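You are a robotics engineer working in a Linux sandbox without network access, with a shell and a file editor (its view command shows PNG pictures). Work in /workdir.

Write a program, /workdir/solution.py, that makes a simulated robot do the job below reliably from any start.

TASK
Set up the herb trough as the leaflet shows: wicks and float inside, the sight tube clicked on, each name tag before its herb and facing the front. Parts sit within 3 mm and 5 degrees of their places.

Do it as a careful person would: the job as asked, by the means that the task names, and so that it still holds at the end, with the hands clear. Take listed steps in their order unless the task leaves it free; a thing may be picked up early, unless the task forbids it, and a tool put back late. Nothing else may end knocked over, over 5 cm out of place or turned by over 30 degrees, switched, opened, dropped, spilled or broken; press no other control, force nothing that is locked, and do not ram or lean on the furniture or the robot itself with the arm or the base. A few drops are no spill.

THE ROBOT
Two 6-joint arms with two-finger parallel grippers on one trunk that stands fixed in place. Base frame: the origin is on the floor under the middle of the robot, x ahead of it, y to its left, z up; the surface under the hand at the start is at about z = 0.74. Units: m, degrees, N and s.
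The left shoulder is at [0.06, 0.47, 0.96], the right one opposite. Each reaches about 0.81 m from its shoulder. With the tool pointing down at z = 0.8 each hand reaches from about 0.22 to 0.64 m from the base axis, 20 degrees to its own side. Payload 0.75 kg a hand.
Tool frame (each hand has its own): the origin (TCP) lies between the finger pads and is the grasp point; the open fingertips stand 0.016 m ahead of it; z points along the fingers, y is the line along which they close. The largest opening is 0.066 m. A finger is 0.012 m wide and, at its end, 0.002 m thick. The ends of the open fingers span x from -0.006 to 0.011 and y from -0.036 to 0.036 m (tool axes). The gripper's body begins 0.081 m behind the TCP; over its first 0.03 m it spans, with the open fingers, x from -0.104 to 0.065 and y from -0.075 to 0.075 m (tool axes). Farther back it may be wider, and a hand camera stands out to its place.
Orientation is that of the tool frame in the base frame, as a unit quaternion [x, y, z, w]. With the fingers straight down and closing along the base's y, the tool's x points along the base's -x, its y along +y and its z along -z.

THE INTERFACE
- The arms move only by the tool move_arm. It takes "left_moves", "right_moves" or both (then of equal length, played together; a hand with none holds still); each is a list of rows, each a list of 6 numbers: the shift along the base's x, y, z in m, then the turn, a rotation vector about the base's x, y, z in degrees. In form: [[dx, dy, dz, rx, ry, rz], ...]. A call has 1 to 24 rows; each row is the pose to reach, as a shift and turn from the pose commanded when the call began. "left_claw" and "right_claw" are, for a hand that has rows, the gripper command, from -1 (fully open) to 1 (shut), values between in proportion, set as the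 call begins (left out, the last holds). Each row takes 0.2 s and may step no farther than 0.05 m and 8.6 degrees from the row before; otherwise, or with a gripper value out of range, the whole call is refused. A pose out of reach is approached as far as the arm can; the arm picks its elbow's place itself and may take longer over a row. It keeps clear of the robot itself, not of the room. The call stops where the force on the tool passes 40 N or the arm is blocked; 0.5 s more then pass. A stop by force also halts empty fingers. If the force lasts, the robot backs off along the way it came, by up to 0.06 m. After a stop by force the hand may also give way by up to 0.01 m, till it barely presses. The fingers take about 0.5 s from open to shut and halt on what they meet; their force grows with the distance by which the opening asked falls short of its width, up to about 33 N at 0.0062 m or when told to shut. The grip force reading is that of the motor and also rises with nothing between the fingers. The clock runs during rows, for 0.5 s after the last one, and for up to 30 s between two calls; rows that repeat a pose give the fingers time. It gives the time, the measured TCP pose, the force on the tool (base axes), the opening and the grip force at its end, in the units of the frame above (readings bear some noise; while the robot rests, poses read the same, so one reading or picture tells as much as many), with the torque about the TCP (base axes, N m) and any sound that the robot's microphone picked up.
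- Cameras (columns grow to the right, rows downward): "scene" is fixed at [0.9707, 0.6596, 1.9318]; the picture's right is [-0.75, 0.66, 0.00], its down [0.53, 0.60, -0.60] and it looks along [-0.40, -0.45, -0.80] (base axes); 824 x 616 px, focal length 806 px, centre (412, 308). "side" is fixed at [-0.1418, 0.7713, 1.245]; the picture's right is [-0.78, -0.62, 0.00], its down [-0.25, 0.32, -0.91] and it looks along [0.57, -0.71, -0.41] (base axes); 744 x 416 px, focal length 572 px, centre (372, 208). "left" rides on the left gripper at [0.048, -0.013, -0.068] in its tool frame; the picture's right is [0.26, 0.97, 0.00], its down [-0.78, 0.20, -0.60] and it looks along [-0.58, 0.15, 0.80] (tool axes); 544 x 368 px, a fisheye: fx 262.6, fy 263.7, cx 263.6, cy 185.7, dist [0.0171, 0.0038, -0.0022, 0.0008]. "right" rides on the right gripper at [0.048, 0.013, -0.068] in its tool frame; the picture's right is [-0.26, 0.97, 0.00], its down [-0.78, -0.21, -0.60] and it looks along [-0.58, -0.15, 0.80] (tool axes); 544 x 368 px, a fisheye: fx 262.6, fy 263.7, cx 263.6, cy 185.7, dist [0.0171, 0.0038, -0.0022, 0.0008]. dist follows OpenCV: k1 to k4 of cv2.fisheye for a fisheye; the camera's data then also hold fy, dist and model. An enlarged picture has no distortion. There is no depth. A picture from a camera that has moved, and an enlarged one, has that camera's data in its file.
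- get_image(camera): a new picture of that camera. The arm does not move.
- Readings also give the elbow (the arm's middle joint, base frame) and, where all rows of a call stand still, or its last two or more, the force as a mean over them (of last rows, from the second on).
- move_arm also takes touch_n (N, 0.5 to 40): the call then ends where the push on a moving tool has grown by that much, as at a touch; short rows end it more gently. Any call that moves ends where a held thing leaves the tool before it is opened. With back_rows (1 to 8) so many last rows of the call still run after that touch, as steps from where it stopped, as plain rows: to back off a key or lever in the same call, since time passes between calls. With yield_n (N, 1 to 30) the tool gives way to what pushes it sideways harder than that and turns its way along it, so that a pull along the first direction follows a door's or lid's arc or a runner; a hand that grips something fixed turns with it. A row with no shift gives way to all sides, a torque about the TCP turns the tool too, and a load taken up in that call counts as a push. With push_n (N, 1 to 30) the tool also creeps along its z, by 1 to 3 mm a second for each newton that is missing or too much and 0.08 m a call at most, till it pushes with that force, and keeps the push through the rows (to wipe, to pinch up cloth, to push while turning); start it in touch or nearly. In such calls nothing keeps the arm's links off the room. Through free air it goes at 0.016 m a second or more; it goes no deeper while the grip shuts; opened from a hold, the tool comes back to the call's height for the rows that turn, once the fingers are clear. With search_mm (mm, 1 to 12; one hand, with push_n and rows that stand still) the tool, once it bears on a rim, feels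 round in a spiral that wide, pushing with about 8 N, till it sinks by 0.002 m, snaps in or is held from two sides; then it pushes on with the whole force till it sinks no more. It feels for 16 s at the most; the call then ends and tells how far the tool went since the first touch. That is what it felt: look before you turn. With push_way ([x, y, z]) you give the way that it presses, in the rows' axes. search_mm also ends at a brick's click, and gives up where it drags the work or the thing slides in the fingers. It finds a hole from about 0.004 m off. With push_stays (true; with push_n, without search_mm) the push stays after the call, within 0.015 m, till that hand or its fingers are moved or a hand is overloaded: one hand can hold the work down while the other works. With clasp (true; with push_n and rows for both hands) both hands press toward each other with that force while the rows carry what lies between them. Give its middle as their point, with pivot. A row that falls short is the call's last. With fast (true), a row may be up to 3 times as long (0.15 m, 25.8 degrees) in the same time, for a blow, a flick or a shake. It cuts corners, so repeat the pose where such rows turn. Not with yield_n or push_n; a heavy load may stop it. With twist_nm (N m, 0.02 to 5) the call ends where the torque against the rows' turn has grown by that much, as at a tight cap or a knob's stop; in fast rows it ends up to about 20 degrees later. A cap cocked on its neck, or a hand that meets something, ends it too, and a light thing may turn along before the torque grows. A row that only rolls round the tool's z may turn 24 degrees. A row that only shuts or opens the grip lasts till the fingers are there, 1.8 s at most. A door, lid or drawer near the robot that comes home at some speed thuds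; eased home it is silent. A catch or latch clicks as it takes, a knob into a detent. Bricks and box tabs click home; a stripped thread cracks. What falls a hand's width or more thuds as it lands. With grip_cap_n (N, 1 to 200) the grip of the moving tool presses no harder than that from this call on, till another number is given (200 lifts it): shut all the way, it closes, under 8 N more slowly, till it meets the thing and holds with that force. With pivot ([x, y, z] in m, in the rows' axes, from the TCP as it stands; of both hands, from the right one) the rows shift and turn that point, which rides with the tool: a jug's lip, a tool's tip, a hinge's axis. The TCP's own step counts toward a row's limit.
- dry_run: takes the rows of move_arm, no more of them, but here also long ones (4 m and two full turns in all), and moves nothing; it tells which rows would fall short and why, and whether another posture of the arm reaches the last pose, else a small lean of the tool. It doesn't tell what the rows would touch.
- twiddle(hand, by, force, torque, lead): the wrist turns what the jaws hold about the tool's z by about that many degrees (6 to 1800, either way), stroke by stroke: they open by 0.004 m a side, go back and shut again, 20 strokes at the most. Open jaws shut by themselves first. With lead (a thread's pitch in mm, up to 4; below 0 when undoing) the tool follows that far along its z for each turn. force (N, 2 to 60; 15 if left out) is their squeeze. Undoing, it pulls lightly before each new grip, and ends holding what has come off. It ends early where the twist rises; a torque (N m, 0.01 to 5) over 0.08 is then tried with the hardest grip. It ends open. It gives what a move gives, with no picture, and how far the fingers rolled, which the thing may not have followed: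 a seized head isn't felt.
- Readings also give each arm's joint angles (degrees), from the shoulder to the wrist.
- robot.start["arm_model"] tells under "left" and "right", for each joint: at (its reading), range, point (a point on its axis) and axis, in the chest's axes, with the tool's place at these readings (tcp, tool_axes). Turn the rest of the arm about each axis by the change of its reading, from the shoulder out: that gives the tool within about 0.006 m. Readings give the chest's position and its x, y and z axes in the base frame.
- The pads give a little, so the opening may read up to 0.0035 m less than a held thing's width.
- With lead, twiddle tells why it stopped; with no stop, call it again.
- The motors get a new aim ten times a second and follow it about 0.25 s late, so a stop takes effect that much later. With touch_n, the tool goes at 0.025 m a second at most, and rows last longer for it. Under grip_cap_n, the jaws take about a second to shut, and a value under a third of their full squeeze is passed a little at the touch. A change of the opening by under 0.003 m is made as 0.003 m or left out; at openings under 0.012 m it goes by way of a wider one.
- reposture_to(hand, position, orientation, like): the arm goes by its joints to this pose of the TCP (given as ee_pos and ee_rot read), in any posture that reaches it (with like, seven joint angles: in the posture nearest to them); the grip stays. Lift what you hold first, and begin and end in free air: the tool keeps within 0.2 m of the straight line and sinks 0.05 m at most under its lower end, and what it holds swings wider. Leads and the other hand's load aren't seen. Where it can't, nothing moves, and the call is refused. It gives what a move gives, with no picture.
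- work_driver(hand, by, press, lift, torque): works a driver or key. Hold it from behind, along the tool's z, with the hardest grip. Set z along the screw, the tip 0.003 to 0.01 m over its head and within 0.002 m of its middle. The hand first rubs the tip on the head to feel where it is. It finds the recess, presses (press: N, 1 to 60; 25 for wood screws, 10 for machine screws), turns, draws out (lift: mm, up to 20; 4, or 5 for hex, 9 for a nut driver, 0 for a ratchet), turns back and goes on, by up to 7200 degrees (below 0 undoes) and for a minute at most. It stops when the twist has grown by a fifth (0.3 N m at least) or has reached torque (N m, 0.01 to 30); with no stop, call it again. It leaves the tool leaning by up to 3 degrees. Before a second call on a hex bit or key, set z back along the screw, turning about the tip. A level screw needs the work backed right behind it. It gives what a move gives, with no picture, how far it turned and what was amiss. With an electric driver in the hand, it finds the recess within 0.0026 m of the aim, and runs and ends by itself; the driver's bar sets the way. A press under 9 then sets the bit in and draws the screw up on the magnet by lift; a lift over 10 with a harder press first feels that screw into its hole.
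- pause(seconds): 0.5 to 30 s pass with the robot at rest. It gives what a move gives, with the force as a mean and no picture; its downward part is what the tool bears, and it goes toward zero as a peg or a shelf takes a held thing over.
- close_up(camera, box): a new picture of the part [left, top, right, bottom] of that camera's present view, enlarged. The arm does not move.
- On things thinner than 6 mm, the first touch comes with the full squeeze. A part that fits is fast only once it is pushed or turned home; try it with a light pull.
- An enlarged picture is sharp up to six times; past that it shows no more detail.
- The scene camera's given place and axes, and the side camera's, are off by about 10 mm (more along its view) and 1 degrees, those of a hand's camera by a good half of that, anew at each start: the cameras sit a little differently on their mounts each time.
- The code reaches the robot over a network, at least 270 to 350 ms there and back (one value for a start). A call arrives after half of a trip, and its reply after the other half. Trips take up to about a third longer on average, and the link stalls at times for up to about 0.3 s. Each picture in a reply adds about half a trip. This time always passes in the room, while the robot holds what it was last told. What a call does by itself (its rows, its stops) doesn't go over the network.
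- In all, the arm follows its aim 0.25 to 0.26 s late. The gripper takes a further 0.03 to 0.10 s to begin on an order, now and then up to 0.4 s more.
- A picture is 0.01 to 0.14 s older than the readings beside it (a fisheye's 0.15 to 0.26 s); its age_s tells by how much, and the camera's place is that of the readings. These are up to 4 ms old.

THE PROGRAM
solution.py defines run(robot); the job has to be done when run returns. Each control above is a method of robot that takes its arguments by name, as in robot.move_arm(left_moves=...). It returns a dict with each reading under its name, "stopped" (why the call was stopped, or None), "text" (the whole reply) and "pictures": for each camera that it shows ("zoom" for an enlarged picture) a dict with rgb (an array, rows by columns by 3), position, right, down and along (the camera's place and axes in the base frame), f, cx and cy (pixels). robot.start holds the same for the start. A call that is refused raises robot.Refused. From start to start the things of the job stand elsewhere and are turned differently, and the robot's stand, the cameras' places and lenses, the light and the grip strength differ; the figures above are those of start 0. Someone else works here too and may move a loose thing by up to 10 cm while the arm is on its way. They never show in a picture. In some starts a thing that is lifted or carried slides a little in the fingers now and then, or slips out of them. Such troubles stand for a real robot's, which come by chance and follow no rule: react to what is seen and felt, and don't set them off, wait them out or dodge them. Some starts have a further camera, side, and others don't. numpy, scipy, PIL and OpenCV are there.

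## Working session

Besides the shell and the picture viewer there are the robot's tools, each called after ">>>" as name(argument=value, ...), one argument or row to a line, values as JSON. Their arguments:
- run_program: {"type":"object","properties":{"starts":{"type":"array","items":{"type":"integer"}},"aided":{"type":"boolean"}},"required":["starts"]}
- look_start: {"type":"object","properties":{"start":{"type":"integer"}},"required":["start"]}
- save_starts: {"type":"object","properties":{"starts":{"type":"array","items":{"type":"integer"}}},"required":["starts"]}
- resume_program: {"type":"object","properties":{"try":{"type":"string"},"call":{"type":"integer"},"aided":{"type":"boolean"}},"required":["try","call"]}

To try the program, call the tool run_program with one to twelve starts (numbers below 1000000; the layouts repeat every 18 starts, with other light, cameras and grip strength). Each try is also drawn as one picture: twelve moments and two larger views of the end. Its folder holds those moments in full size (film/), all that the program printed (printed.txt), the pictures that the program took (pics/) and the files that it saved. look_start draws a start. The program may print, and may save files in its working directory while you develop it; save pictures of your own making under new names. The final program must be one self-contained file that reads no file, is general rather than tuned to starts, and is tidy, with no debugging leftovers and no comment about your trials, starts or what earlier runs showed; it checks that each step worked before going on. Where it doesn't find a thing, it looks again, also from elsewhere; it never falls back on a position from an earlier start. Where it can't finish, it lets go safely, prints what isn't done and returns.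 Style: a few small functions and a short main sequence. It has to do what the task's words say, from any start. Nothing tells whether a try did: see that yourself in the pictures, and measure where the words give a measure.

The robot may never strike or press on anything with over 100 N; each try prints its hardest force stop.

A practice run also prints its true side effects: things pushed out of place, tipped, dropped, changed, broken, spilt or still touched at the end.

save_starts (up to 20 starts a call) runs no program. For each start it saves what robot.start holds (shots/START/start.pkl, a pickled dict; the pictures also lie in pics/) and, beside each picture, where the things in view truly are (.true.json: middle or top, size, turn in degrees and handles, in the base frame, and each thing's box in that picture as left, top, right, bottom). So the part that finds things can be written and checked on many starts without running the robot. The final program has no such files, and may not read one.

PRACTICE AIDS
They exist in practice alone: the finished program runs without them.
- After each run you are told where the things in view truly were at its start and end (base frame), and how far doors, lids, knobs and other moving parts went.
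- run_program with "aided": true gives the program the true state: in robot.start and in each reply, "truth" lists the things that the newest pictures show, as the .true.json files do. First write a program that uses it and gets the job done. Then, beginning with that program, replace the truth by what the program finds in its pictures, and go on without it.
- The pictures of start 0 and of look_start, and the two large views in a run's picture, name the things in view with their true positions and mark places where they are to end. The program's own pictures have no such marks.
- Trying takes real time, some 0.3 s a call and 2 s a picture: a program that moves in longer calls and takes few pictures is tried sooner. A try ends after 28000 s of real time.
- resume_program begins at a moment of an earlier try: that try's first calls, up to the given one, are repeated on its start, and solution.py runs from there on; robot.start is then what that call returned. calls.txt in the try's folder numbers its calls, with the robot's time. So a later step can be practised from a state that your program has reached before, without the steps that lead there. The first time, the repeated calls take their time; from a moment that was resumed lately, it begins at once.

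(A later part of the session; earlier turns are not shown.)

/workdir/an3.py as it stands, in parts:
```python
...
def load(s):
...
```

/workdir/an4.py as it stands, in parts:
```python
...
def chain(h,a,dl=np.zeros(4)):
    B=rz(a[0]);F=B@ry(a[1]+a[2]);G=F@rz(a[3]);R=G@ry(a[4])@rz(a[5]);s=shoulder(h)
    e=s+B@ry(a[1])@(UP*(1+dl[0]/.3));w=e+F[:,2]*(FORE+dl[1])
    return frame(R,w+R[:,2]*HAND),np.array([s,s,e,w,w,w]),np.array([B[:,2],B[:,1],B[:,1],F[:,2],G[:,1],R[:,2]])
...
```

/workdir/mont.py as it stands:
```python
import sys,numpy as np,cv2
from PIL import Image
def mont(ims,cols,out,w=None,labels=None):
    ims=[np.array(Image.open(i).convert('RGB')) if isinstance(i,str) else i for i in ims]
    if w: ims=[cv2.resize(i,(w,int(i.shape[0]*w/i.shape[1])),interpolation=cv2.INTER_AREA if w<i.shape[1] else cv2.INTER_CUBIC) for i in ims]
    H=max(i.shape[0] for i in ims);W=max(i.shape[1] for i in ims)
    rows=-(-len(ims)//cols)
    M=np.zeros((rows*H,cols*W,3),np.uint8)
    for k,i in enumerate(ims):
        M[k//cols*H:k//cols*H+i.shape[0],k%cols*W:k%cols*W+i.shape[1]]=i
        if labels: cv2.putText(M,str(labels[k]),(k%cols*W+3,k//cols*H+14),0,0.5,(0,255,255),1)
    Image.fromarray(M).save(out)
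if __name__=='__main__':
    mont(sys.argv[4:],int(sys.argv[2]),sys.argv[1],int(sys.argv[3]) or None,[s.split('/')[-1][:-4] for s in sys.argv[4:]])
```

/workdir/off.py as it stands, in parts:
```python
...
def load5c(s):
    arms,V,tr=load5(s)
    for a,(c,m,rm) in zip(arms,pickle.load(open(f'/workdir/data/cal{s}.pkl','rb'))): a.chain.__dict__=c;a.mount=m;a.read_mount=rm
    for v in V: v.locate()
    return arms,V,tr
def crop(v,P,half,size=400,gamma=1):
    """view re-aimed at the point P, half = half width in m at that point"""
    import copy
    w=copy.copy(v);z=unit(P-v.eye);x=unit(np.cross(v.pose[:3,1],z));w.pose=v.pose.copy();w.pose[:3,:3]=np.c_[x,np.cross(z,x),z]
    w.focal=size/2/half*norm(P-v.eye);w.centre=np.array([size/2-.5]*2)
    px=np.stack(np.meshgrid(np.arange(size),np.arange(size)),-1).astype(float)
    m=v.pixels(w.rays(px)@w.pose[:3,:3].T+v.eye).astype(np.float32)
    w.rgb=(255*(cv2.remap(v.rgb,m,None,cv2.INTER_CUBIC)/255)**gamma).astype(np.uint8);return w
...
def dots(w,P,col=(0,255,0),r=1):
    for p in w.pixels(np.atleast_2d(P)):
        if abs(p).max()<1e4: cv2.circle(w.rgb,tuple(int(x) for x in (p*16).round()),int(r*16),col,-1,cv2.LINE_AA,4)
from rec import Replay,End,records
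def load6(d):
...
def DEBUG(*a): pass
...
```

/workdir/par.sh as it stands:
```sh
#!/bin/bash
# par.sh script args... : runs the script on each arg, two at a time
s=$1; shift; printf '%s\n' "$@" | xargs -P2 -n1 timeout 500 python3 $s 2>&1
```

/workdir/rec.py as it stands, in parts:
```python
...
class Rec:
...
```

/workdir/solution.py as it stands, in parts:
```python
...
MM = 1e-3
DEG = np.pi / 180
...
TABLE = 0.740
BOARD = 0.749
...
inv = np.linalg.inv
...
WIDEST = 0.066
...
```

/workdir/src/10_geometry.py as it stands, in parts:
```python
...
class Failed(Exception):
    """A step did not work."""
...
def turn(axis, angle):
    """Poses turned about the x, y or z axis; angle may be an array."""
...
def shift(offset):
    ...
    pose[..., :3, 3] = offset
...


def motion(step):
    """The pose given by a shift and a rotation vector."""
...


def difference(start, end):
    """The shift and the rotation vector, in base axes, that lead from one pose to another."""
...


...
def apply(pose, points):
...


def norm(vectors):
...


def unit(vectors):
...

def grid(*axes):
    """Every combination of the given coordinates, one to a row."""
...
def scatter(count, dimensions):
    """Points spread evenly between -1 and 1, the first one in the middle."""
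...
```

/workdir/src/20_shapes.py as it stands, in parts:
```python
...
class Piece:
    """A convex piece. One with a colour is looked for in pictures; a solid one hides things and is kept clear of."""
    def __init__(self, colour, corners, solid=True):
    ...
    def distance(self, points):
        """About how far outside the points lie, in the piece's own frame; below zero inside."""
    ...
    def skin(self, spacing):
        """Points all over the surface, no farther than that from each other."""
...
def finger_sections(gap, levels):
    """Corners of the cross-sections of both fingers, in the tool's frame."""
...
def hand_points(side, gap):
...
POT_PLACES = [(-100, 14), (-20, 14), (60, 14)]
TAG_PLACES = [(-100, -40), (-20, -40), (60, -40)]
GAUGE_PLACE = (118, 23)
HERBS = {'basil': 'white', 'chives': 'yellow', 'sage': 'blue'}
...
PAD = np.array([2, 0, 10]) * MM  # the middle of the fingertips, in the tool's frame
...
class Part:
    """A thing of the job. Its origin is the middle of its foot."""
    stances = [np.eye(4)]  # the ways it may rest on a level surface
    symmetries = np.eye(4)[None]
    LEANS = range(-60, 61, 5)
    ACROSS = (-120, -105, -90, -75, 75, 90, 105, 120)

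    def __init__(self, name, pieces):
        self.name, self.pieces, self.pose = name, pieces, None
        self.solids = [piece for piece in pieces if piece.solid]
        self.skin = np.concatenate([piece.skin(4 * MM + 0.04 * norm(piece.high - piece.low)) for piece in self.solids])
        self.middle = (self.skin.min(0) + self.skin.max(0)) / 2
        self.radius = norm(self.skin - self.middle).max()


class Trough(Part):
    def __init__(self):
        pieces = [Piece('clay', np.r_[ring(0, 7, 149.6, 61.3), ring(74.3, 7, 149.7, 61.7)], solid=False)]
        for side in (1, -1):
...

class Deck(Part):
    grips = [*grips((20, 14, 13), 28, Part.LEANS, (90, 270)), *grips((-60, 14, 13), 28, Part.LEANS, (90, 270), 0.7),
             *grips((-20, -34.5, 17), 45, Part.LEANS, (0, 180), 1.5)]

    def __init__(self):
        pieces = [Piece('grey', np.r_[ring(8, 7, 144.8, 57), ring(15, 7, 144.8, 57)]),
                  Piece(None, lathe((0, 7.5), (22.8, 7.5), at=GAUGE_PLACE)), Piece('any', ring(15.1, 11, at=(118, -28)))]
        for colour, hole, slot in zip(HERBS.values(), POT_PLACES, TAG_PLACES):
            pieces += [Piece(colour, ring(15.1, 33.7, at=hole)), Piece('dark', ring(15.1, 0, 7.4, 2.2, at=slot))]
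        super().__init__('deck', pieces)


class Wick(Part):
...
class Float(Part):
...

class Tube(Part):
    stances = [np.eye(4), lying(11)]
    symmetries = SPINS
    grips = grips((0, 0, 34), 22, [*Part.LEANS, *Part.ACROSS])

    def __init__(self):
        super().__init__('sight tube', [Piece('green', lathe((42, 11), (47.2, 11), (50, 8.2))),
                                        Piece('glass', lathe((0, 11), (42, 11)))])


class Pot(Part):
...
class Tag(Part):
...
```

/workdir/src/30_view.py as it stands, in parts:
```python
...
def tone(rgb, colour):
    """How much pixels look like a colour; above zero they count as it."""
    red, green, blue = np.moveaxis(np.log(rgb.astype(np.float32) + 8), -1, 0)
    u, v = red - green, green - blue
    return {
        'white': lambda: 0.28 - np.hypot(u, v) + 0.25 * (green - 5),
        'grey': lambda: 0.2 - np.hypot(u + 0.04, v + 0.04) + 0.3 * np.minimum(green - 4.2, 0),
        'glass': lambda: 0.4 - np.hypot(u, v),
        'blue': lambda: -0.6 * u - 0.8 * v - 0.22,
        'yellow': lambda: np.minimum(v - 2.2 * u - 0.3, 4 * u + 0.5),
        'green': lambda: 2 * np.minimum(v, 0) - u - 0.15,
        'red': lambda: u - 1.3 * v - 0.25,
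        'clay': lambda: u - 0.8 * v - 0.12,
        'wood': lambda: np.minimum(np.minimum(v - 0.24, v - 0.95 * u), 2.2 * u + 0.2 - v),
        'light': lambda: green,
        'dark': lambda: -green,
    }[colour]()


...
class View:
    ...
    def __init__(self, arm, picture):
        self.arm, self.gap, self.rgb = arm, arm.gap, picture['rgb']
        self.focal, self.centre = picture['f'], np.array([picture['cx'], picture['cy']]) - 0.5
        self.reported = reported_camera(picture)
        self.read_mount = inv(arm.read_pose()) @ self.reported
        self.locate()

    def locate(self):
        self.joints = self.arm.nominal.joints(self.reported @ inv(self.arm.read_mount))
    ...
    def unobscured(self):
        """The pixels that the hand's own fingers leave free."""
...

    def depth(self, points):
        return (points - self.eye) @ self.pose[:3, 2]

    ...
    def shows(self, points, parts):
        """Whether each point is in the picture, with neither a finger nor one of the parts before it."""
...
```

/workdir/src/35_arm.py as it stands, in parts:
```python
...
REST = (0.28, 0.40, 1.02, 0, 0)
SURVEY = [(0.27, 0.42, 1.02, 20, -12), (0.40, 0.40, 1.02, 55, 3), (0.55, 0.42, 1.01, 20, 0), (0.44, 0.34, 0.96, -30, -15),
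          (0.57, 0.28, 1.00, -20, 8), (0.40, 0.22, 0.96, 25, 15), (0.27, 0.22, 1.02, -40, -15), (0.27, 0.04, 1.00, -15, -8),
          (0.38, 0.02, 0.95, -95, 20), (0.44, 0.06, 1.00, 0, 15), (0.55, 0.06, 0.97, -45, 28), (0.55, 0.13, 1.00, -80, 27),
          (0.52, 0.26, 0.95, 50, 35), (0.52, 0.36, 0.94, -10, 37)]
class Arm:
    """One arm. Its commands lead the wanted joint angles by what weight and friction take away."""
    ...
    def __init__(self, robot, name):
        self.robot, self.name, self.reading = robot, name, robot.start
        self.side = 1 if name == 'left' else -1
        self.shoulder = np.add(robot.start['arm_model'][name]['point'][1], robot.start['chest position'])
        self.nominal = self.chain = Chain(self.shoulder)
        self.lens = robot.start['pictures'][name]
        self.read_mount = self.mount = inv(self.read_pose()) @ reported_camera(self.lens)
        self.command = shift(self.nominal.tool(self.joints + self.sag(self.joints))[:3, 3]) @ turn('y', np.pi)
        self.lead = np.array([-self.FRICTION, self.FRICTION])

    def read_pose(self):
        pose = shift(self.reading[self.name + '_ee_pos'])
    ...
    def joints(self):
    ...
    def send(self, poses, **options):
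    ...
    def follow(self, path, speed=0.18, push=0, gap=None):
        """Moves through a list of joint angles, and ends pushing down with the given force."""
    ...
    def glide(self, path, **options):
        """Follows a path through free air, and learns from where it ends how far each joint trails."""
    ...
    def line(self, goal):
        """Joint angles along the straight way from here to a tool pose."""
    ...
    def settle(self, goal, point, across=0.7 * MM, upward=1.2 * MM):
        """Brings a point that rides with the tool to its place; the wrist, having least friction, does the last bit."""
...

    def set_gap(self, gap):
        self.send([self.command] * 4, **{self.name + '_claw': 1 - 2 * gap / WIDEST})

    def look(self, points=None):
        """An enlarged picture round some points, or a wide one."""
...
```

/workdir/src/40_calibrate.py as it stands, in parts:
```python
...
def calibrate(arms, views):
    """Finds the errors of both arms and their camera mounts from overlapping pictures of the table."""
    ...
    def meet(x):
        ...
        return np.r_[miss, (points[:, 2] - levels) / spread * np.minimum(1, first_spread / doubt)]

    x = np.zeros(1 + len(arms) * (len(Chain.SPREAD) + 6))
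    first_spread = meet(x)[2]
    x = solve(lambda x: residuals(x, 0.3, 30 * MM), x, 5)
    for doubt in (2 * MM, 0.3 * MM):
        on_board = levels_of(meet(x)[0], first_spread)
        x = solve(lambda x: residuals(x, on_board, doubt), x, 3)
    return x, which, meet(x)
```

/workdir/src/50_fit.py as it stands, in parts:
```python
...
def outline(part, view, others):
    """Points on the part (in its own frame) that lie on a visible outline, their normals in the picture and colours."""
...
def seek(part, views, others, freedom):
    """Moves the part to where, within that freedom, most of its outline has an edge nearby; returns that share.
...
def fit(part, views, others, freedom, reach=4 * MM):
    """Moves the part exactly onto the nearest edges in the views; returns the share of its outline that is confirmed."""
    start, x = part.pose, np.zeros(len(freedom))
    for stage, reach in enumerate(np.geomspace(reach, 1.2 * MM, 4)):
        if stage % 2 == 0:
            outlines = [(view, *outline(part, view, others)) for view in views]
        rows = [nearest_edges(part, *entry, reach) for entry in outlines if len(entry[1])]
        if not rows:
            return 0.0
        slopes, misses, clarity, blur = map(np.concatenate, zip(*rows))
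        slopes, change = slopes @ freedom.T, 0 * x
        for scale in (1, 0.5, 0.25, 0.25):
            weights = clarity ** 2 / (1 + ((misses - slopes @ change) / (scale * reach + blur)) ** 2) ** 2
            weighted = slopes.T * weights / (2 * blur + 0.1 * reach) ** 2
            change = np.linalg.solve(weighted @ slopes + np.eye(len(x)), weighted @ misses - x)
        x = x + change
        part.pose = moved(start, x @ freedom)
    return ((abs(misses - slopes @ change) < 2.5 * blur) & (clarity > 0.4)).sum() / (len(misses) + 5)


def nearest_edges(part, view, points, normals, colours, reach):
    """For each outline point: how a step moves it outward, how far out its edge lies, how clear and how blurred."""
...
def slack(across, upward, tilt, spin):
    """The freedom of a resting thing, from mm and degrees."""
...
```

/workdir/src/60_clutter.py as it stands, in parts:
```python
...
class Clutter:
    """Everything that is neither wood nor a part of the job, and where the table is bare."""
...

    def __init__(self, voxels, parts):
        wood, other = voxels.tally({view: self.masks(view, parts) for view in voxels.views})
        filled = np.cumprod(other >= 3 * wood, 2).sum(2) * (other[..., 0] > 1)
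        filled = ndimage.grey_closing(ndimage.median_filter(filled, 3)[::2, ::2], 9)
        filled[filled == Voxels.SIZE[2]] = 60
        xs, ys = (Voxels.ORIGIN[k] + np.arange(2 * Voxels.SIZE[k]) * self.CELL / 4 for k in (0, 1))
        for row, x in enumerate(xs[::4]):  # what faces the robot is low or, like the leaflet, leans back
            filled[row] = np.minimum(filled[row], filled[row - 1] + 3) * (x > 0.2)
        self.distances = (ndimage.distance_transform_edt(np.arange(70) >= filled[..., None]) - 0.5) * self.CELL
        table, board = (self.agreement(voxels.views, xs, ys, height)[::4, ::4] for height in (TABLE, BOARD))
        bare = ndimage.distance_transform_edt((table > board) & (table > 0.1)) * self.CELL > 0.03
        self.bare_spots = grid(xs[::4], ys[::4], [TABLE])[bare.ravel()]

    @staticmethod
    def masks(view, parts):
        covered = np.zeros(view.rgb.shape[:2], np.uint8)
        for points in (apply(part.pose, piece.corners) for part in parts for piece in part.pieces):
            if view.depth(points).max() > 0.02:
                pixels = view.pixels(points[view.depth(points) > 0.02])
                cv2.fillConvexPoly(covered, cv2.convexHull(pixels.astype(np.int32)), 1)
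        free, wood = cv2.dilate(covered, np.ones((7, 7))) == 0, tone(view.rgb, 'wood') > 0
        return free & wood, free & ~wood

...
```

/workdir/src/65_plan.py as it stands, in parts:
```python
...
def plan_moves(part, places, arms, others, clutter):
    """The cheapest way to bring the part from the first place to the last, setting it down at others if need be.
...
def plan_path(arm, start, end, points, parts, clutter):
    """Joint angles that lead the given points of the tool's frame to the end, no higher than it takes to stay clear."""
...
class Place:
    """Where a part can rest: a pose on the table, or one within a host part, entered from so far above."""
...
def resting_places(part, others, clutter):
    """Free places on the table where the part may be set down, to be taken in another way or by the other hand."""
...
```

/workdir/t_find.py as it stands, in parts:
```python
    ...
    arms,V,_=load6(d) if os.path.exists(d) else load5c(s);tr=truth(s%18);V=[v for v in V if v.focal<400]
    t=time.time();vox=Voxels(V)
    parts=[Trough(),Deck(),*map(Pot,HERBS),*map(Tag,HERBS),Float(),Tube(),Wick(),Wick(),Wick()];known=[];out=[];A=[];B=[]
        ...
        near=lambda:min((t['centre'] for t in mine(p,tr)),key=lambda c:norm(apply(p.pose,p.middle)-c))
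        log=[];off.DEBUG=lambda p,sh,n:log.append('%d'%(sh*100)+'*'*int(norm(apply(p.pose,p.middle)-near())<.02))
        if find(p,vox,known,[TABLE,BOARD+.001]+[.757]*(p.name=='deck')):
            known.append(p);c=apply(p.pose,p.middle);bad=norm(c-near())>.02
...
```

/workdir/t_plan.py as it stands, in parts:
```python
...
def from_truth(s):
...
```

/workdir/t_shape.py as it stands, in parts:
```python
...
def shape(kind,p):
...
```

View /workdir/v/a.png

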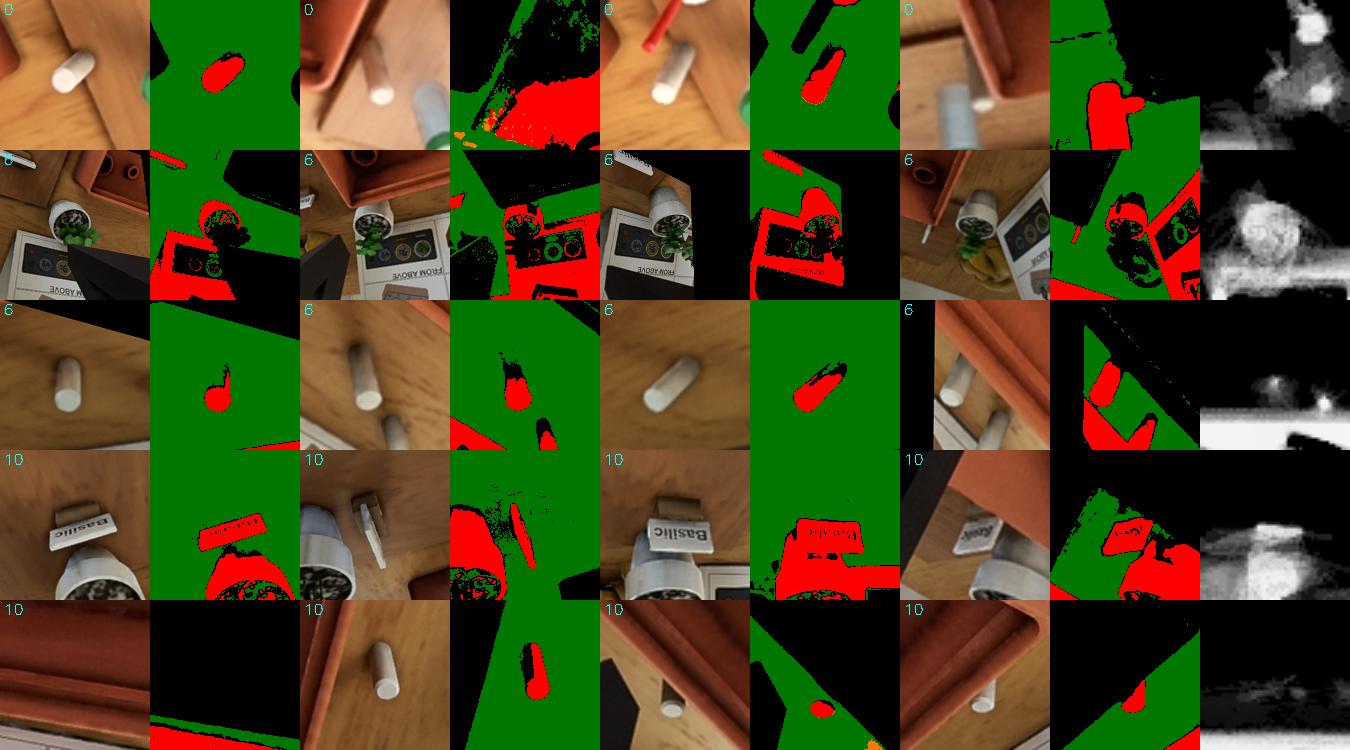

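```bash
cd /workdir && cat > src/55_find.py <<'E'


# ---------------------------------------------------------------- finding parts

class Voxels:
    """Cells that fill the space over the table."""
    CELL = np.array([3, 3, 6]) * MM
    ORIGIN = np.array([0.15, -0.75, TABLE + 3 * MM])
    SIZE = (230, 470, 22)
    STRIDES = np.array([SIZE[1] * SIZE[2], SIZE[2], 1])

    @classmethod
    def tally(cls, views, parts, colour):
        """In how many views each cell shows the colour, shows wood, and shows anything but the given parts."""
        counts = np.zeros((3, cls.SIZE[2], *cls.SIZE[:2]), np.uint8)
        for view in views:
            bits = (view.mask(colour) + 2 * view.mask('wood') + 4) * view.beside(parts)
            lens = np.array([[view.focal, 0, view.centre[0]], [0, view.focal, view.centre[1]], Z])
            for level in range(cls.SIZE[2]):
                plane = np.c_[cls.CELL * Y, cls.CELL * X, cls.ORIGIN + level * cls.CELL * Z - view.eye]
                warp = lens @ view.pose[:3, :3].T @ plane
                flat = cv2.warpPerspective(bits, warp, cls.SIZE[1::-1], flags=cv2.INTER_NEAREST | cv2.WARP_INVERSE_MAP)
                flat *= np.arange(cls.SIZE[1]) * warp[2, 0] > -np.arange(cls.SIZE[0])[:, None] * warp[2, 1] - warp[2, 2]
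                for k in range(3):
                    counts[k, level] += flat >> k & 1
        return np.moveaxis(counts, 1, -1)

    @classmethod
    def candidates(cls, part, counts, stances, supports):
        """Poses in which the part fills cells of its colour and has none round it, best first."""
        body = Piece(None, np.concatenate([piece.corners for piece in part.pieces if piece.colour == part.colour]) / MM)
        middle, size = (body.low + body.high) / 2, norm(body.high - body.low)
        margin = 6 * MM + 0.06 * size
        probes = scatter(6000, 3) * ((body.high - body.low) / 2 + margin)
        distances = body.distance(middle + probes)
        inside, around = probes[abs(distances + 2 * MM) < 1.2 * MM][:70], probes[(distances > 3 * MM) & (distances < margin)]
        votes = counts[0] / (np.float32(0.8) * (counts[0] + counts[1]) + np.float32(0.2) * counts[2] + 0.5)
        width = int(1.6 * np.median(body.high - body.low) / cls.CELL[0]) + 4
        votes, found = (votes - 0.7 * ndimage.grey_opening(votes, (width, width, 1))).ravel(), []

        def mean_votes(cells, points):
            offsets = np.rint(points / cls.CELL).astype(int) @ cls.STRIDES
            return sum(votes.take(cells + offset, mode='clip') for offset in offsets) / len(offsets)

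        for stance, support in itertools.product(stances, supports):
            height = support + apply(stance, middle)[2]
            level = round((height - cls.ORIGIN[2]) / cls.CELL[2])
            cells = grid(*[range(0, count, 1 + (size > 0.06)) for count in cls.SIZE[:2]], [level])
            cells = cells[votes.take(cells @ cls.STRIDES, mode='clip') >= (0.1 if size < 0.06 else 0.01 if size < 0.2 else 0)]
            round_about = len(part.symmetries) > 1 and abs(stance[2, 2]) > 0.9
            for heading in [0] if round_about else np.arange(0, 360, 5 if size > 0.2 else 15) * DEG:
                pose = turn('z', heading) @ stance
                inner, outer = inside @ pose[:3, :3].T, around @ pose[:3, :3].T
                outer = outer[abs(outer[:, 2]) < inner[:, 2].max() + 2 * MM][:70]
                merit = mean_votes(cells @ cls.STRIDES, inner) - 0.8 * mean_votes(cells @ cls.STRIDES, outer)
                for _ in range(min(len(cells), 12 if round_about else 4)):
                    best = merit.argmax()
                    place = np.r_[(cls.ORIGIN + cells[best] * cls.CELL)[:2], height]
                    found.append((merit[best], shift(place - apply(pose, middle)) @ pose))
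                    merit[norm(cells - cells[best]) < 8] = -1
        return [pose for merit, pose in sorted(found, key=lambda entry: -entry[0]) if merit > 0.1]


def overlaps(part, others):
    """Whether the part reaches well into another."""
    points = apply(part.pose, (part.skin + part.middle) / 2)
    return any((piece.distance(apply(inv(other.pose), points)) < 0).mean() > 0.3 for other in others for piece in other.solids)


def best_views(part, views, others, count=6):
    """The views that show the part best, from different sides."""
    points, chosen = apply(part.pose, part.skin[::1 + len(part.skin) // 30]), []
    ways = np.array([view.eye for view in views]) - points.mean(0)
    merit = np.array([view.shows(points, others).mean() ** 2 * np.sqrt(view.focal / 300) for view in views]) / norm(ways)
    while len(chosen) < count and merit.max() > 0.3:
        chosen.append(views[merit.argmax()])
        merit *= np.minimum(norm(unit(ways) - unit(ways[merit.argmax()])) / 0.4, 1)
    return chosen


def find(part, views, others, supports):
    """Gives the part the pose at which the views show it best, or none; returns how much of its outline they confirm."""
    counts, tried, best, best_share = Voxels.tally(views, others, part.colour), [], None, 0.5
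    marks = np.array([[0, 0, 0], 0.05 * Z, 0.04 * X * (len(part.symmetries) == 1)])
    for stances in (part.stances[:1], part.stances[1:]):
        before = len(tried)
        for part.pose in Voxels.candidates(part, counts, stances, supports) if best_share < 0.8 else []:
            if any(norm(apply(part.pose, marks) - old).max() < 0.025 for old in tried) or overlaps(part, others):
                continue
            tried.append(apply(part.pose, marks))
            chosen = best_views(part, views, others)
            share = seek(part, chosen, others, slack(9 + 60 * part.radius, 0, 0, 20 - 90 * part.radius))
            if share > 0.3:
                share = fit(part, chosen, others, slack(5, 4, 0.5 if part.upright else 8, 6))
            DEBUG(part, share, len(views))
            if share > best_share and len(chosen) > 1 and not overlaps(part, others):
                best, best_share = part.pose, share
            if len(tried) - before >= (3 if best_share > 0.8 else 15):
                break
    part.pose = best
    return best_share
E
python3 - <<'E'
s=open('src/30_view.py').read()
s=s.replace('''    def depth(self, points):''','''    def beside(self, parts):
        """The pixels that neither the fingers nor the parts cover."""
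        free = self.unobscured.copy()
        for points in (apply(part.pose, piece.corners) for part in parts for piece in part.solids):
            if self.depth(points).max() > 0.02:
                pixels = self.pixels(points[self.depth(points) > 0.02])
                cv2.fillConvexPoly(free, cv2.convexHull(pixels.astype(np.int32)), 0)
        return cv2.erode(free, np.ones((5, 5)))

    def mask(self, colour):
        if colour not in self.masks:
            self.masks[colour] = np.packbits(tone(self.rgb, colour) > 0)
        return np.unpackbits(self.masks[colour], count=self.rgb[..., 0].size).reshape(self.rgb.shape[:2])

    def depth(self, points):''').replace("        self.locate()\n\n    def locate","        self.masks = {}\n        self.locate()\n\n    def locate")
open('src/30_view.py','w').write(s)
s=open('src/20_shapes.py').read()
s=s.replace("self.name, self.pieces, self.pose = name, pieces, None","self.name, self.pieces, self.colour, self.pose = name, pieces, pieces[0].colour, None")
s=s.replace("""self.skin - self.middle).max()
""","""self.skin - self.middle).max()

    @property
    def upright(self):
        return abs(self.pose[2, 2]) > 0.9
""")
open('src/20_shapes.py','w').write(s)
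s=open('src/60_clutter.py').read()
a=s.index('    @staticmethod\n    def masks');b=s.index('    @staticmethod\n    def agreement');s=s[:a]+s[b:]
s=s.replace("def __init__(self, voxels, parts)","def __init__(self, views, parts)").replace("wood, other = voxels.tally({view: self.masks(view, parts) for view in voxels.views})","_, wood, seen = Voxels.tally(views, parts, 'wood')").replace("other >= 3 * wood, 2).sum(2) * (other[..., 0] > 1)","seen // 4 >= wood, 2).sum(2) * (seen[..., 0] > 1)").replace("voxels.views","views")
s=s.replace("""        for row, x in""","""        spots = grid(xs[::4], ys[::4], [TABLE])
        for part in parts:
            if isinstance(part, Trough):
                filled *= part.pieces[0].distance(apply(inv(part.pose), spots)).reshape(filled.shape) > 0.01
        for row, x in""").replace("grid(xs[::4], ys[::4], [TABLE])[bare","spots[bare")
open('src/60_clutter.py','w').write(s)
s=open('t_find.py').read()
s=s.replace(";vox=Voxels(V)","").replace("if find(p,vox,known,[TABLE,BOARD+.001]+[.757]*(p.name=='deck')):","if find(p,V,known,[TABLE,BOARD+.001]+[.757]*(p.name=='deck'))>.5:")
open('t_find.py','w').write(s)
s=open('t_plan.py').read()
s=s.replace("Voxels(V)","V")
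open('t_plan.py','w').write(s)
E
./par.sh t_find.py 0 1 2 3 4 5 6 7 8 10 16 17
```

```text
1 t 10 raw 7 res 1.0 trh:1:88/27 dek:1:96/0 bat:0:89/23 cht:0:93/20 sat:0:95/25 bag:0:98/24 chg:0:96/29 sag:1:94/11 flt:0:90/24 sie:0:88/28 wik:0:97/26 wik:0:93/26 wik:14:90/56
0 t 10 raw 3 res 1.3 trh:1:89/0 dek:1:98/25 bat:0:89/24 cht:0:86/22 sat:0:95/33 bag:0:98/28 chg:0:93/37 sag:1:91/14 flt:0:93/19 sie:0:88/26 wik:0:90/0 wik:0:87/28 wik!!!:19:65/65
3 t 11 raw 5 res 1.3 trh:0:89/0 dek:1:97/37 bat:0:84/23 cht:0:95/31 sat:0:96/29 bag:0:98/46 chg:0:97/41 sag:1:96/28 flt:0:96/19 sie:0:88/27 wik:2:94/0 wik:0:91/26 wik:0:91/45
2 t 11 raw 5 res 1.5 trh:0:82/0 dek:1:96/18 bat:0:82/20 cht:0:86/20 sat:0:88/27 bag:2:98/63 chg:0:96/26 sag:0:92/0 flt:1:91/26 sie:0:89/26 wik:0:97/18 wik:0:80/36 wik:12:98/48
4 t 9 raw 11 res 1.4 trh:0:92/30 dek:1:96/29 bat:0:89/26 cht:0:86/27 sat:0:95/38 bag:0:98/57 chg:0:95/46 sag:1:92/28 flt:0:90/24 sie:0:92/27 wik:0:97/0 wik:0:93/35 wik:0:89/35
5 t 10 raw 6 res 1.4 trh:0:90/0 dek:1:97/27 bat:15:82/40 cht:0:94/32 sat:11:94/43 bag:0:97/56 chg:0:98/37 sag:1:93/28 flt:0:92/25 sie:0:91/41 wik:2:94/0 wik:1:90/11 wik:0:89/11
6 t 10 raw 7 res 3.7 trh:1:92/0 dek:1:98/28 bat:0:80/21 cht:0:91/25 sat:0:94/23 bag:0:98/46 chg:0:96/34 sag:0:90/12 flt:0:94/20 sie:0:88/27 wik:0:93/25 wik:1:82/25 wik:1:67/61
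7 t 10 raw 14 res 1.4 trh:0:92/44 dek:1:98/0 bat:0:80/21 cht:11:85/53 sat:0:93/29 bag:0:98/58 chg:0:97/25 sag:0:93/38 flt:0:92/21 sie:0:92/29 wik:0:96/0 wik:0:95/13 wik:0:77/63
8 t 10 raw 7 res 1.1 trh:0:93/23 dek:1:97/28 bat:0:90/23 cht:0:94/36 sat:0:94/30 bag:0:98/52 chg:0:92/54 sag:0:95/23 flt:0:94/24 sie:0:91/44 wik:2:90/0 wik:0:89/34 wik:0:86/34
10 t 13 raw 5 res 1.4 trh:1:84/0 dek:0:97/27 bat:0:77/53 cht:0:85/38 sat:0:97/25 bag:0:97/44 chg:1:95/50 sag:0:96/15 flt:0:88/26 sie:0:90/33 wik:1:94/48 wik:0:93/48 wik!!!:17:73/73
16 t 12 raw 8 res 3.9 trh:1:80/28 dek:1:96/29 bat:14:75/32 cht:0:96/60 sat:0:86/30 bag:1:95/50 chg:0:97/39 sag:0:93/85 flt:0:95/25 sie:0:92/37 wik:0:96/0 wik:0:89/28 wik:0:83/46
17 t 11 raw 4 res 2.0 trh:1:86/0 dek:0:91/14 bat:0:81/23 cht:0:77/44 sat:12:95/94 bag:0:98/19 chg:0:97/26 sag:0:84/50 flt:0:97/20 sie:0:92/25 wik:0:93/47 wik:0:91/47 wik:13:80/47
```

```bash
cd /workdir && sed -i "s/'white': lambda: 0.28 - np.hypot(u, v) + 0.25 \* (green - 5)/'white': lambda: 0.34 - np.hypot(u - 0.08, v - 0.05) + 0.2 * np.minimum(green - 5, 0)/" src/30_view.py && ./par.sh t_find.py 0 1 2 3 4 5 6 7 8 10 16 17 | sed -E 's/ (trh|dek|cht|chg|sie|sag):[0-9]+:[0-9]+\/[0-9]+//g'
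```

```text
1 t 10 raw 7 res 1.0 bat:0:88/26 sat:0:95/25 bag:0:98/46 flt:11:88/26 wik:1:97/27 wik:0:94/27 wik:14:91/58
0 t 10 raw 3 res 1.4 bat:0:91/20 sat:0:95/33 bag:0:98/54 flt:0:93/21 wik:0:91/0 wik:0:90/34 wik!!!:19:84/84
3 t 9 raw 5 res 1.3 bat:0:89/24 sat:0:96/29 bag:0:98/47 flt:0:96/29 wik:1:94/0 wik:1:92/47 wik:0:91/47
2 t 10 raw 5 res 1.5 bat:0:81/22 sat:0:88/27 bag:0:98/28 flt:2:91/17 wik:1:97/15 wik:0:83/18 wik:12:98/54
4 t 10 raw 11 res 1.4 bat:0:92/27 sat:0:96/38 bag:0:98/55 flt:0:92/24 wik:0:97/0 wik:1:94/12 wik:0:92/40
5 t 11 raw 6 res 1.4 bat:15:78/42 sat:11:94/43 bag:1:97/50 flt:0:92/24 wik:2:94/0 wik:1:90/17 wik:0:85/17
6 t 10 raw 7 res 0.8 bat:0:80/21 sat:0:94/23 bag:0:98/46 flt:0:95/20 wik:0:92/0 wik:0:90/29 wik:0:77/59
7 t 10 raw 14 res 1.4 bat:0:78/43 sat:0:93/29 bag:0:98/28 flt:0:92/21 wik:0:96/0 wik:0:96/15 wik:0:83/15
8 t 10 raw 7 res 1.1 bat:0:90/22 sat:0:94/30 bag:0:98/52 flt:0:96/24 wik:0:94/0 wik:1:92/26 wik:0:89/31
10 t 13 raw 5 res 1.4 bat:0:77/42 sat:0:97/25 bag:0:97/26 flt:0:86/15 wik:1:94/25 wik:0:92/25 wik:4:56/45
16 t 12 raw 8 res 3.9 bat:15:78/35 sat:0:86/30 bag:0:95/35 flt:0:96/26 wik:0:97/0 wik:0:91/45 wik:0:86/45
17 t 13 raw 4 res 2.0 bat:0:79/32 sat:12:95/94 bag:0:96/19 flt:0:97/19 wik:1:94/45 wik:0:91/46 wik:14:88/46
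```

```bash
cd /workdir && cat >> off.py <<'E'
def show(part,v,others=(),size=190,k=1.4):
    w=crop(v,apply(part.pose,part.middle),part.radius*k,size);P,N,C=outline(part,v,list(others))
    if len(P):
        sl,m,c,b=nearest_edges(part,v,P,N,C,1.2*MM);ok=(abs(m)<2.5*b)&(c>.4);P=apply(part.pose,P)
        if ok.any(): dots(w,P[ok],(0,255,0),.7)
        if (~ok).any(): dots(w,P[~ok],(0,0,255),.7)
    return w.rgb
E
cat > t_miss.py <<'E'
import off
from off import *
from t_plan import from_truth
ims=[]
for s in map(int,sys.argv[1:]):
    arms,V,_=load6(f'runs/006_start{s}') if s<9 else load5c(s);V=[v for v in V if v.focal<400];F=found(s);O=F[:-1]
    q=max(from_truth(s)[-3:],key=lambda q:min(norm(p.pose[:3,3]-q.pose[:3,3]) for p in O));c=apply(q.pose,q.middle)
    n=Voxels.tally(V,O,'white');C=Voxels.candidates(q,n,q.stances[:1],[TABLE,BOARD]);print([k for k,T in enumerate(C) if norm(apply(T,q.middle)-c)<.015],len(C),np.array([T[:2,3] for T in C]).T)
    i=((c-Voxels.ORIGIN)/Voxels.CELL).round().astype(int);print(n[:,i[0],i[1],:9])
    B=best_views(q,V,O);print(seek(q,B,O,slack(10,0,0,10)),fit(q,B,O,slack(5,4,.5,6)))
    for p in(q,F[-1]): I=[show(p,v,O) for v in best_views(p,V,O)];ims+=I+[0*I[0]]*(6-len(I))
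mont(ims,6,'v/a.png')
E
python3 t_miss.py 0 10
```

```text
[0, 3] 24 [[ 0.56  0.18  0.18  0.56  0.56  0.19  0.19  0.7   0.69  0.58  0.77  0.67  0.68  0.77  0.58  0.48  0.18  0.57  0.18  0.16  0.18  0.78  0.72  0.68]
 [ 0.18 -0.3  -0.3   0.18  0.31  0.    0.    0.39  0.39  0.21  0.44 -0.24  0.39  0.44  0.21  0.63 -0.45  0.31 -0.08  0.12 -0.08  0.4   0.4  -0.25]]
[[1 2 3 3 4 5 7 7 7]
 [1 0 0 0 0 0 0 0 0]
 [6 6 6 6 7 7 7 7 7]]
0.4910190552473068 0.6417910447761194Traceback (most recent call last):
  File "/workdir/t_miss.py", line 11, in <module>
    for p in(q,F[-1]): I=[show(p,v,O) for v in best_views(p,V,O)];ims+=I+[0*I[0]]*(6-len(I))
                                                                            ~^^^
IndexError: list index out of range
```

View /workdir/v/a.png

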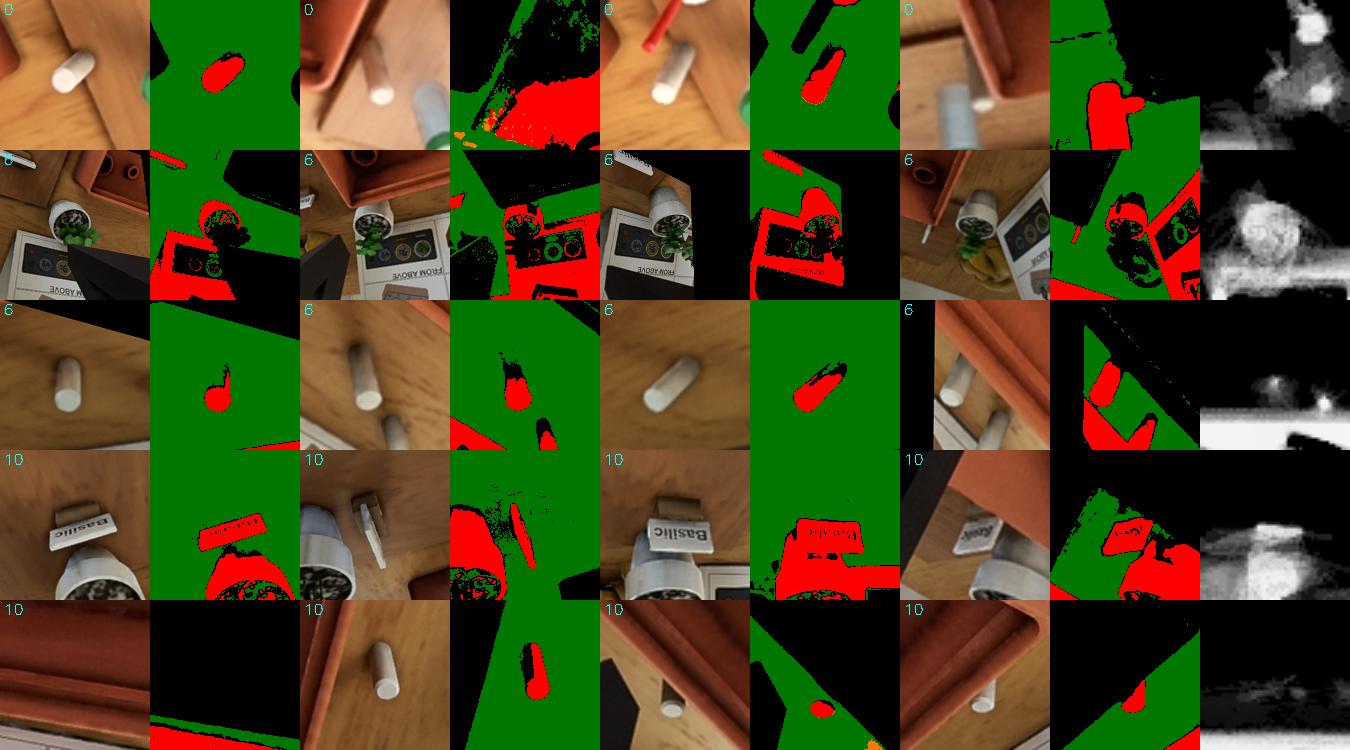

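```bash
cd /workdir && python3 - <<'E'
s=open('src/55_find.py').read()
s=s.replace("""                share = fit(part, chosen, others, slack(5, 4, 0.5 if part.upright else 8, 6))
""","""                share = fit(part, chosen, others, slack(5, 4, 0.5 if part.upright else 8, 6)) * (1 if part.upright else 0.9)
""").replace("len(chosen) > 1 and","len(best_views(part, views, others)) > 1 and").replace("best_share < 0.8","best_share < 0.75")
open('src/55_find.py','w').write(s)
s=open('src/50_fit.py').read()
s=s.replace("(len(misses) + 5)","max(len(misses) + 2, 14 * len(views))")
open('src/50_fit.py','w').write(s)
s=open('src/35_arm.py').read()
s=s.replace("        self.lead = np.array([-self.FRICTION, self.FRICTION])\n","        self.lead = np.array([-self.FRICTION, self.FRICTION])\n        self.load = self.hold = None  # the part in the hand, and its pose in the tool's frame\n")
s=s.replace("""    def set_gap(self, gap):
        self.send([self.command] * 4, **{self.name + '_claw': 1 - 2 * gap / WIDEST})""","""    def set_gap(self, gap, **options):
        self.send([self.command] * 4, **{self.name + '_claw': 1 - 2 * gap / WIDEST}, **options)""")
open('src/35_arm.py','w').write(s)
s=open('src/40_calibrate.py').read()
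s=s.replace("    return x, which, meet(x)\n","").replace("\n    return x, which, meet(x)","\n")
open('src/40_calibrate.py','w').write(s)
E
cat > src/70_bench.py <<'E'


# ---------------------------------------------------------------- knowing where things are

class Lost(Failed):
    """A part is not where it was thought to be."""

    def __init__(self, part):
        super().__init__(f'the {part.name} is not where it was expected')
        self.part = part


class Bench:
    """Both arms, the parts and the clutter between which they move."""

    def __init__(self, robot, parts):
        self.arms, self.parts = [Arm(robot, 'left'), Arm(robot, 'right')], parts
        self.assembly = parts[:1]
        for arm in self.arms:
            arm.glide([arm.posture(*REST)], gap=WIDEST)
        views = self.survey()
        calibrate(self.arms, views)
        for part in parts:
            DEBUG('find', part, find(part, views, self.others(part), self.supports(part)))
        self.clutter = Clutter(views, self.others())

    def others(self, part=None):
        return [other for other in self.parts if other is not part and other.pose is not None]

    def supports(self, part):
        return [TABLE, BOARD + MM] + [BOARD + 8 * MM] * isinstance(part, Deck)

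    def survey(self):
        views = []
        for arm in self.arms:
            for posture in SURVEY:
                arm.glide([arm.posture(*posture)])
                views.append(arm.look())
            arm.glide([arm.posture(*REST)])
        return views

    def go(self, arm, joints, gap=None):
        """Takes an arm to a posture by a free way, with the other one at rest."""
        for other in self.arms:
            if other is not arm and abs(other.joints - other.posture(*REST)).max() > 0.1:
                self.go(other, other.posture(*REST), WIDEST)
        points = np.r_[hand_points(arm.side, arm.gap), finger_sections(gap or arm.gap, [-35, -10, 16]).reshape(-1, 3)]
        if arm.load:
            points = np.r_[points, apply(arm.hold, arm.load.skin)]
        arm.glide(plan_path(arm, arm.joints, joints, points, self.others(arm.load), self.clutter), gap=gap)

    def confirm(self, part, view):
        """Corrects a resting part's pose from a new view; all that is joined to it goes along."""
        before, others = part.pose, self.others(part)
        freedom = slack(2, 0.3, 0.2 if part.upright else 1, 0.1 / part.radius)
        share = fit(part, [view], others, freedom)
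        DEBUG('confirm', part, share, difference(before, part.pose), view)
        if share < 0.5:
            part.pose = before
            raise Lost(part)
        for other in others if part in self.assembly else []:
            if other in self.assembly:
                other.pose = part.pose @ inv(before) @ other.pose

    def check_hold(self, arm, view):
        """Measures how the part sits in the fingers."""
        part = arm.load
        before = part.pose = view.tool @ arm.hold
        axes = view.tool[:3, :3].T
        steps = np.block([[axes, 0 * axes], [np.cross(axes, part.pose[:3, 3] - apply(view.tool, PAD)), axes]])
        share = fit(part, [view], self.others(part), np.diag([1.5 * MM, 0.5 * MM, 1.5 * MM, DEG, 3 * DEG, DEG]) @ steps)
        DEBUG('hold', part, share, difference(inv(view.tool) @ before, inv(view.tool) @ part.pose), view)
        arm.hold = inv(view.tool) @ part.pose


# ---------------------------------------------------------------- handling

def pick(bench, arm, part, grip, place):
    def tool(height=0.0):
        return shift(height * Z) @ part.pose @ grip.tool

    bench.go(arm, arm.chain.joints(tool(place.lift)), grip.opening)
    bench.confirm(part, arm.look(apply(part.pose, part.skin)))
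    arm.settle(tool(place.lift), PAD, 1.5 * MM, 4 * MM)
    arm.glide(arm.line(tool()), speed=0.06)
    arm.settle(tool(), PAD, 1.2 * MM)
    arm.set_gap(0)
    DEBUG('grip', part, arm)
    if abs(arm.gap - grip.width + 1.5 * MM) > 3 * MM:
        raise Failed(f'the {part.name} was missed')
    offset = difference(inv(grip.tool), inv(arm.tool) @ part.pose)
    arm.load, arm.hold = part, shift(PAD) @ motion(difference(shift(PAD), inv(arm.tool) @ tool() @ shift(PAD)) * [1, 0, 1, 0, 1, 0]) @ shift(-PAD) @ inv(grip.tool)
    arm.follow(arm.line(shift(place.lift * Z) @ arm.tool), speed=0.06)
    bench.check_hold(arm, arm.look(apply(arm.tool @ arm.hold, part.skin)))


def put(bench, arm, grip, place, symmetry):
    part = arm.load

    def tool(height=0.0):
        return shift(height * Z) @ place.pose @ symmetry @ inv(arm.hold)

    def foot():
        return apply(arm.hold @ inv(symmetry), part.entry)

    bench.go(arm, arm.chain.joints(tool(place.lift)))
    for height in (place.depth + 12 * MM, place.depth + 3 * MM):
        view = arm.look()
        bench.check_hold(arm, view)
        if place.host:
            bench.confirm(place.host, view)
        arm.glide(arm.line(tool(height)), speed=0.08)
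    arm.settle(tool(height), foot())
    DEBUG('above', part, arm, tool(), foot())
    for step in (0.008, height - 0.008) if height > 0.01 else (height,):
        arm.follow(arm.line(shift(-step * Z) @ arm.tool), speed=0.03, push=part.push if step != 0.008 else 0)
        DEBUG('down', part, arm, tool(), foot())
    part.pose = arm.tool @ arm.hold
    arm.follow([arm.joints])
    arm.set_gap(grip.opening)
    arm.load = None
    arm.glide(arm.line(shift(place.lift * Z) @ arm.tool), speed=0.08)
    part.pose = place.pose @ symmetry
    bench.confirm(part, arm.look(apply(part.pose, part.skin)))


def deliver(bench, part, goal, spare_places=()):
    here = Place(part.pose)
    while here is not goal:
        others = bench.others(part)
        cost, moves = plan_moves(part, [here, goal], bench.arms, others, bench.clutter)
        if cost > 2.6 and not isinstance(part, Deck):
            stops = spare_places if isinstance(part, Tag) else resting_places(part, others, bench.clutter)
            cost, moves = plan_moves(part, [here, *stops, goal], bench.arms, others, bench.clutter)
        if not moves:
            raise Failed(f'the {part.name} is out of reach')
        arm, grip, there, first, second = moves[0]
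        DEBUG('plan', part, cost, moves)
        part.pose = part.pose @ first
        pick(bench, arm, part, grip, here)
        put(bench, arm, grip, there, second)
        here = there
    bench.assembly.append(part)


def run(robot):
    robot = WRAP(robot)
    trough, deck, gauge, tube = Trough(), Deck(), Float(), Tube()
    pots, tags, wicks = [Pot(herb) for herb in HERBS], [Tag(herb) for herb in HERBS], [Wick() for _ in HERBS]
    bench = Bench(robot, [trough, deck, *pots, *tags, gauge, tube, *wicks])
    DEBUG('bench', bench)

    def seat(host, at, height, depth, lift):
        return Place(shift(np.r_[at, height] * MM), host, depth * MM, lift * MM)

    slots = [seat(deck, at, 2, 13, 30) for at in TAG_PLACES]
    steps = [*((wick, seat(trough, at, 5, 11, 80)) for wick, at in zip(sorted(wicks, key=lambda w: -w.pose[1, 3]), POT_PLACES)),
             (gauge, seat(trough, GAUGE_PLACE, 5, 11.5, 80)), (deck, seat(trough, (0, 0), 60, 34, 50)),
             (tube, seat(deck, GAUGE_PLACE, 15, 19, 40)),
             *((pot, seat(deck, at, -21, 36, 50)) for pot, at in zip(pots, POT_PLACES)), *zip(tags, slots)]
    for k, (part, goal) in enumerate(steps):
        try:
            deliver(bench, part, goal, [place for _, place in steps[k + 1:]])
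        except Failed as trouble:
            print(trouble)
E
python3 - <<'E'
s=open('/workdir/src/20_shapes.py').read()
s=s.replace("    LEANS = range","    entry = np.zeros(3)  # the point that has to be aimed best\n    push = 3  # N to seat it\n    LEANS = range")
s=s.replace("class Deck(Part):\n","class Deck(Part):\n    entry = np.r_[GAUGE_PLACE, 0] * MM\n").replace("class Tube(Part):\n","class Tube(Part):\n    push = 25\n")
open('/workdir/src/20_shapes.py','w').write(s)
s=open('/workdir/src/55_find.py').read()
s=s.replace("DEBUG(part, share, len(views))","DEBUG('cand', part, share)")
open('/workdir/src/55_find.py','w').write(s)
s=open('/workdir/t_find.py').read()
s=s.replace("lambda p,sh,n:","lambda _,p,sh:")
open('/workdir/t_find.py','w').write(s)
E
cat > dev_log.py <<'E'
import sys,os,pickle,time; sys.path.insert(0,'/workdir')
from rec import Rec
exec(open('/workdir/draw.py').read())
_D={}
def WRAP(robot):
    _D['r']=robot if hasattr(robot,'L') else Rec(robot);_D['f']=open('log.txt','w');os.makedirs('dbg',exist_ok=True);return _D['r']
def _s(d): return '(%s|%s)'%(' '.join('%.1f'%x for x in d[:3]/MM),' '.join('%.1f'%x for x in d[3:]/DEG))
def LOG(*a): print('#%d %.0fs'%(_D['r'].n,_D['r'].t),*a,file=_D['f'],flush=True)
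def DEBUG(kind,*a):
    r=_D['r']
    if kind=='find': LOG(kind,a[0].name,'%.2f'%a[1],None if a[0].pose is None else apply(a[0].pose,a[0].middle).round(3))
    elif kind=='bench':
        b=_D['b']=a[0];pickle.dump([(x.chain.__dict__,x.mount,x.read_mount) for x in b.arms],open('cal.pkl','wb'))
    elif kind in('confirm','hold'):
        p,sh,d,v=a;LOG(' ',kind,p.name,'%.2f'%sh,_s(d));cv2.imwrite('dbg/%03d_%s.jpg'%(r.n,kind),overlay(p,v,_D['b'].others(p))[...,::-1])
    elif kind=='grip': LOG(' ',kind,'gap %.1f'%(a[1].gap/MM),a[1].reading[a[1].name+'_grip_force'])
    elif kind in('above','down'):
        p,arm,G,f=a;t=arm.reading['text'];LOG(' ',kind,_s(difference(G@shift(f),arm.tool@shift(f))),np.round(arm.reading[arm.name+'_contact_force'],0),[l for l in t.split('\n') if 'sound' in l.lower() or 'heard' in l.lower() or 'click' in l] or '')
    elif kind=='plan':
        p,c,m=a;LOG(kind,p.name,'%.1f'%c,[(arm.name[0],int(g.width/MM),round(np.arcsin(-(pl.pose@s1@g.tool)[2,0])/DEG),pl.pose[:3,3].round(3).tolist()) for arm,g,pl,s0,s1 in m],'cpu %.0f'%time.process_time())
    elif kind!='cand': LOG(kind,*a)
E
python3 - <<'E'
s=open('/workdir/off.py').read()
a=s.index('def crop');b=s.index('from rec import');c=s.index('def show')
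d=s[a:b]+s[c:]+'''
def overlay(part,v,others=()):
    import copy
    w=copy.copy(v);w.rgb=np.ascontiguousarray(v.rgb).copy();P,N,C=outline(part,v,list(others))
    if len(P):
        sl,m,c,b=nearest_edges(part,v,P,N,C,1.2*MM);ok=(abs(m)<2.5*b)&(c>.4);P=apply(part.pose,P)
        if ok.any(): dots(w,P[ok],(0,255,0),1.5)
        if (~ok).any(): dots(w,P[~ok],(0,0,255),1.5)
    return w.rgb
'''
open('/workdir/draw.py','w').write(d)
open('/workdir/off.py','w').write(s[:a]+"exec(open('/workdir/draw.py').read())\n"+s[b:c])
E
./par.sh t_find.py 0 10 | sed -E 's/ (trh|dek|cht|chg|sie|sag):[0-9]+:[0-9]+\/[0-9]+//g'; python3 build.py dev_log.py
```

```text
0 t 11 raw 3 res 1.4 bat:0:92/20 sat:0:96/34 bag:0:99/55 flt:0:94/21 wik:0:92/0 wik:0:91/36 wik:0:65/58
10 t 12 raw 5 res 1.4 bat:0:77/25 sat:0:99/25 bag:0:98/26 flt:0:87/15 wik:1:95/25 wik:0:93/25 wik:4:58/41
1272 lines
```

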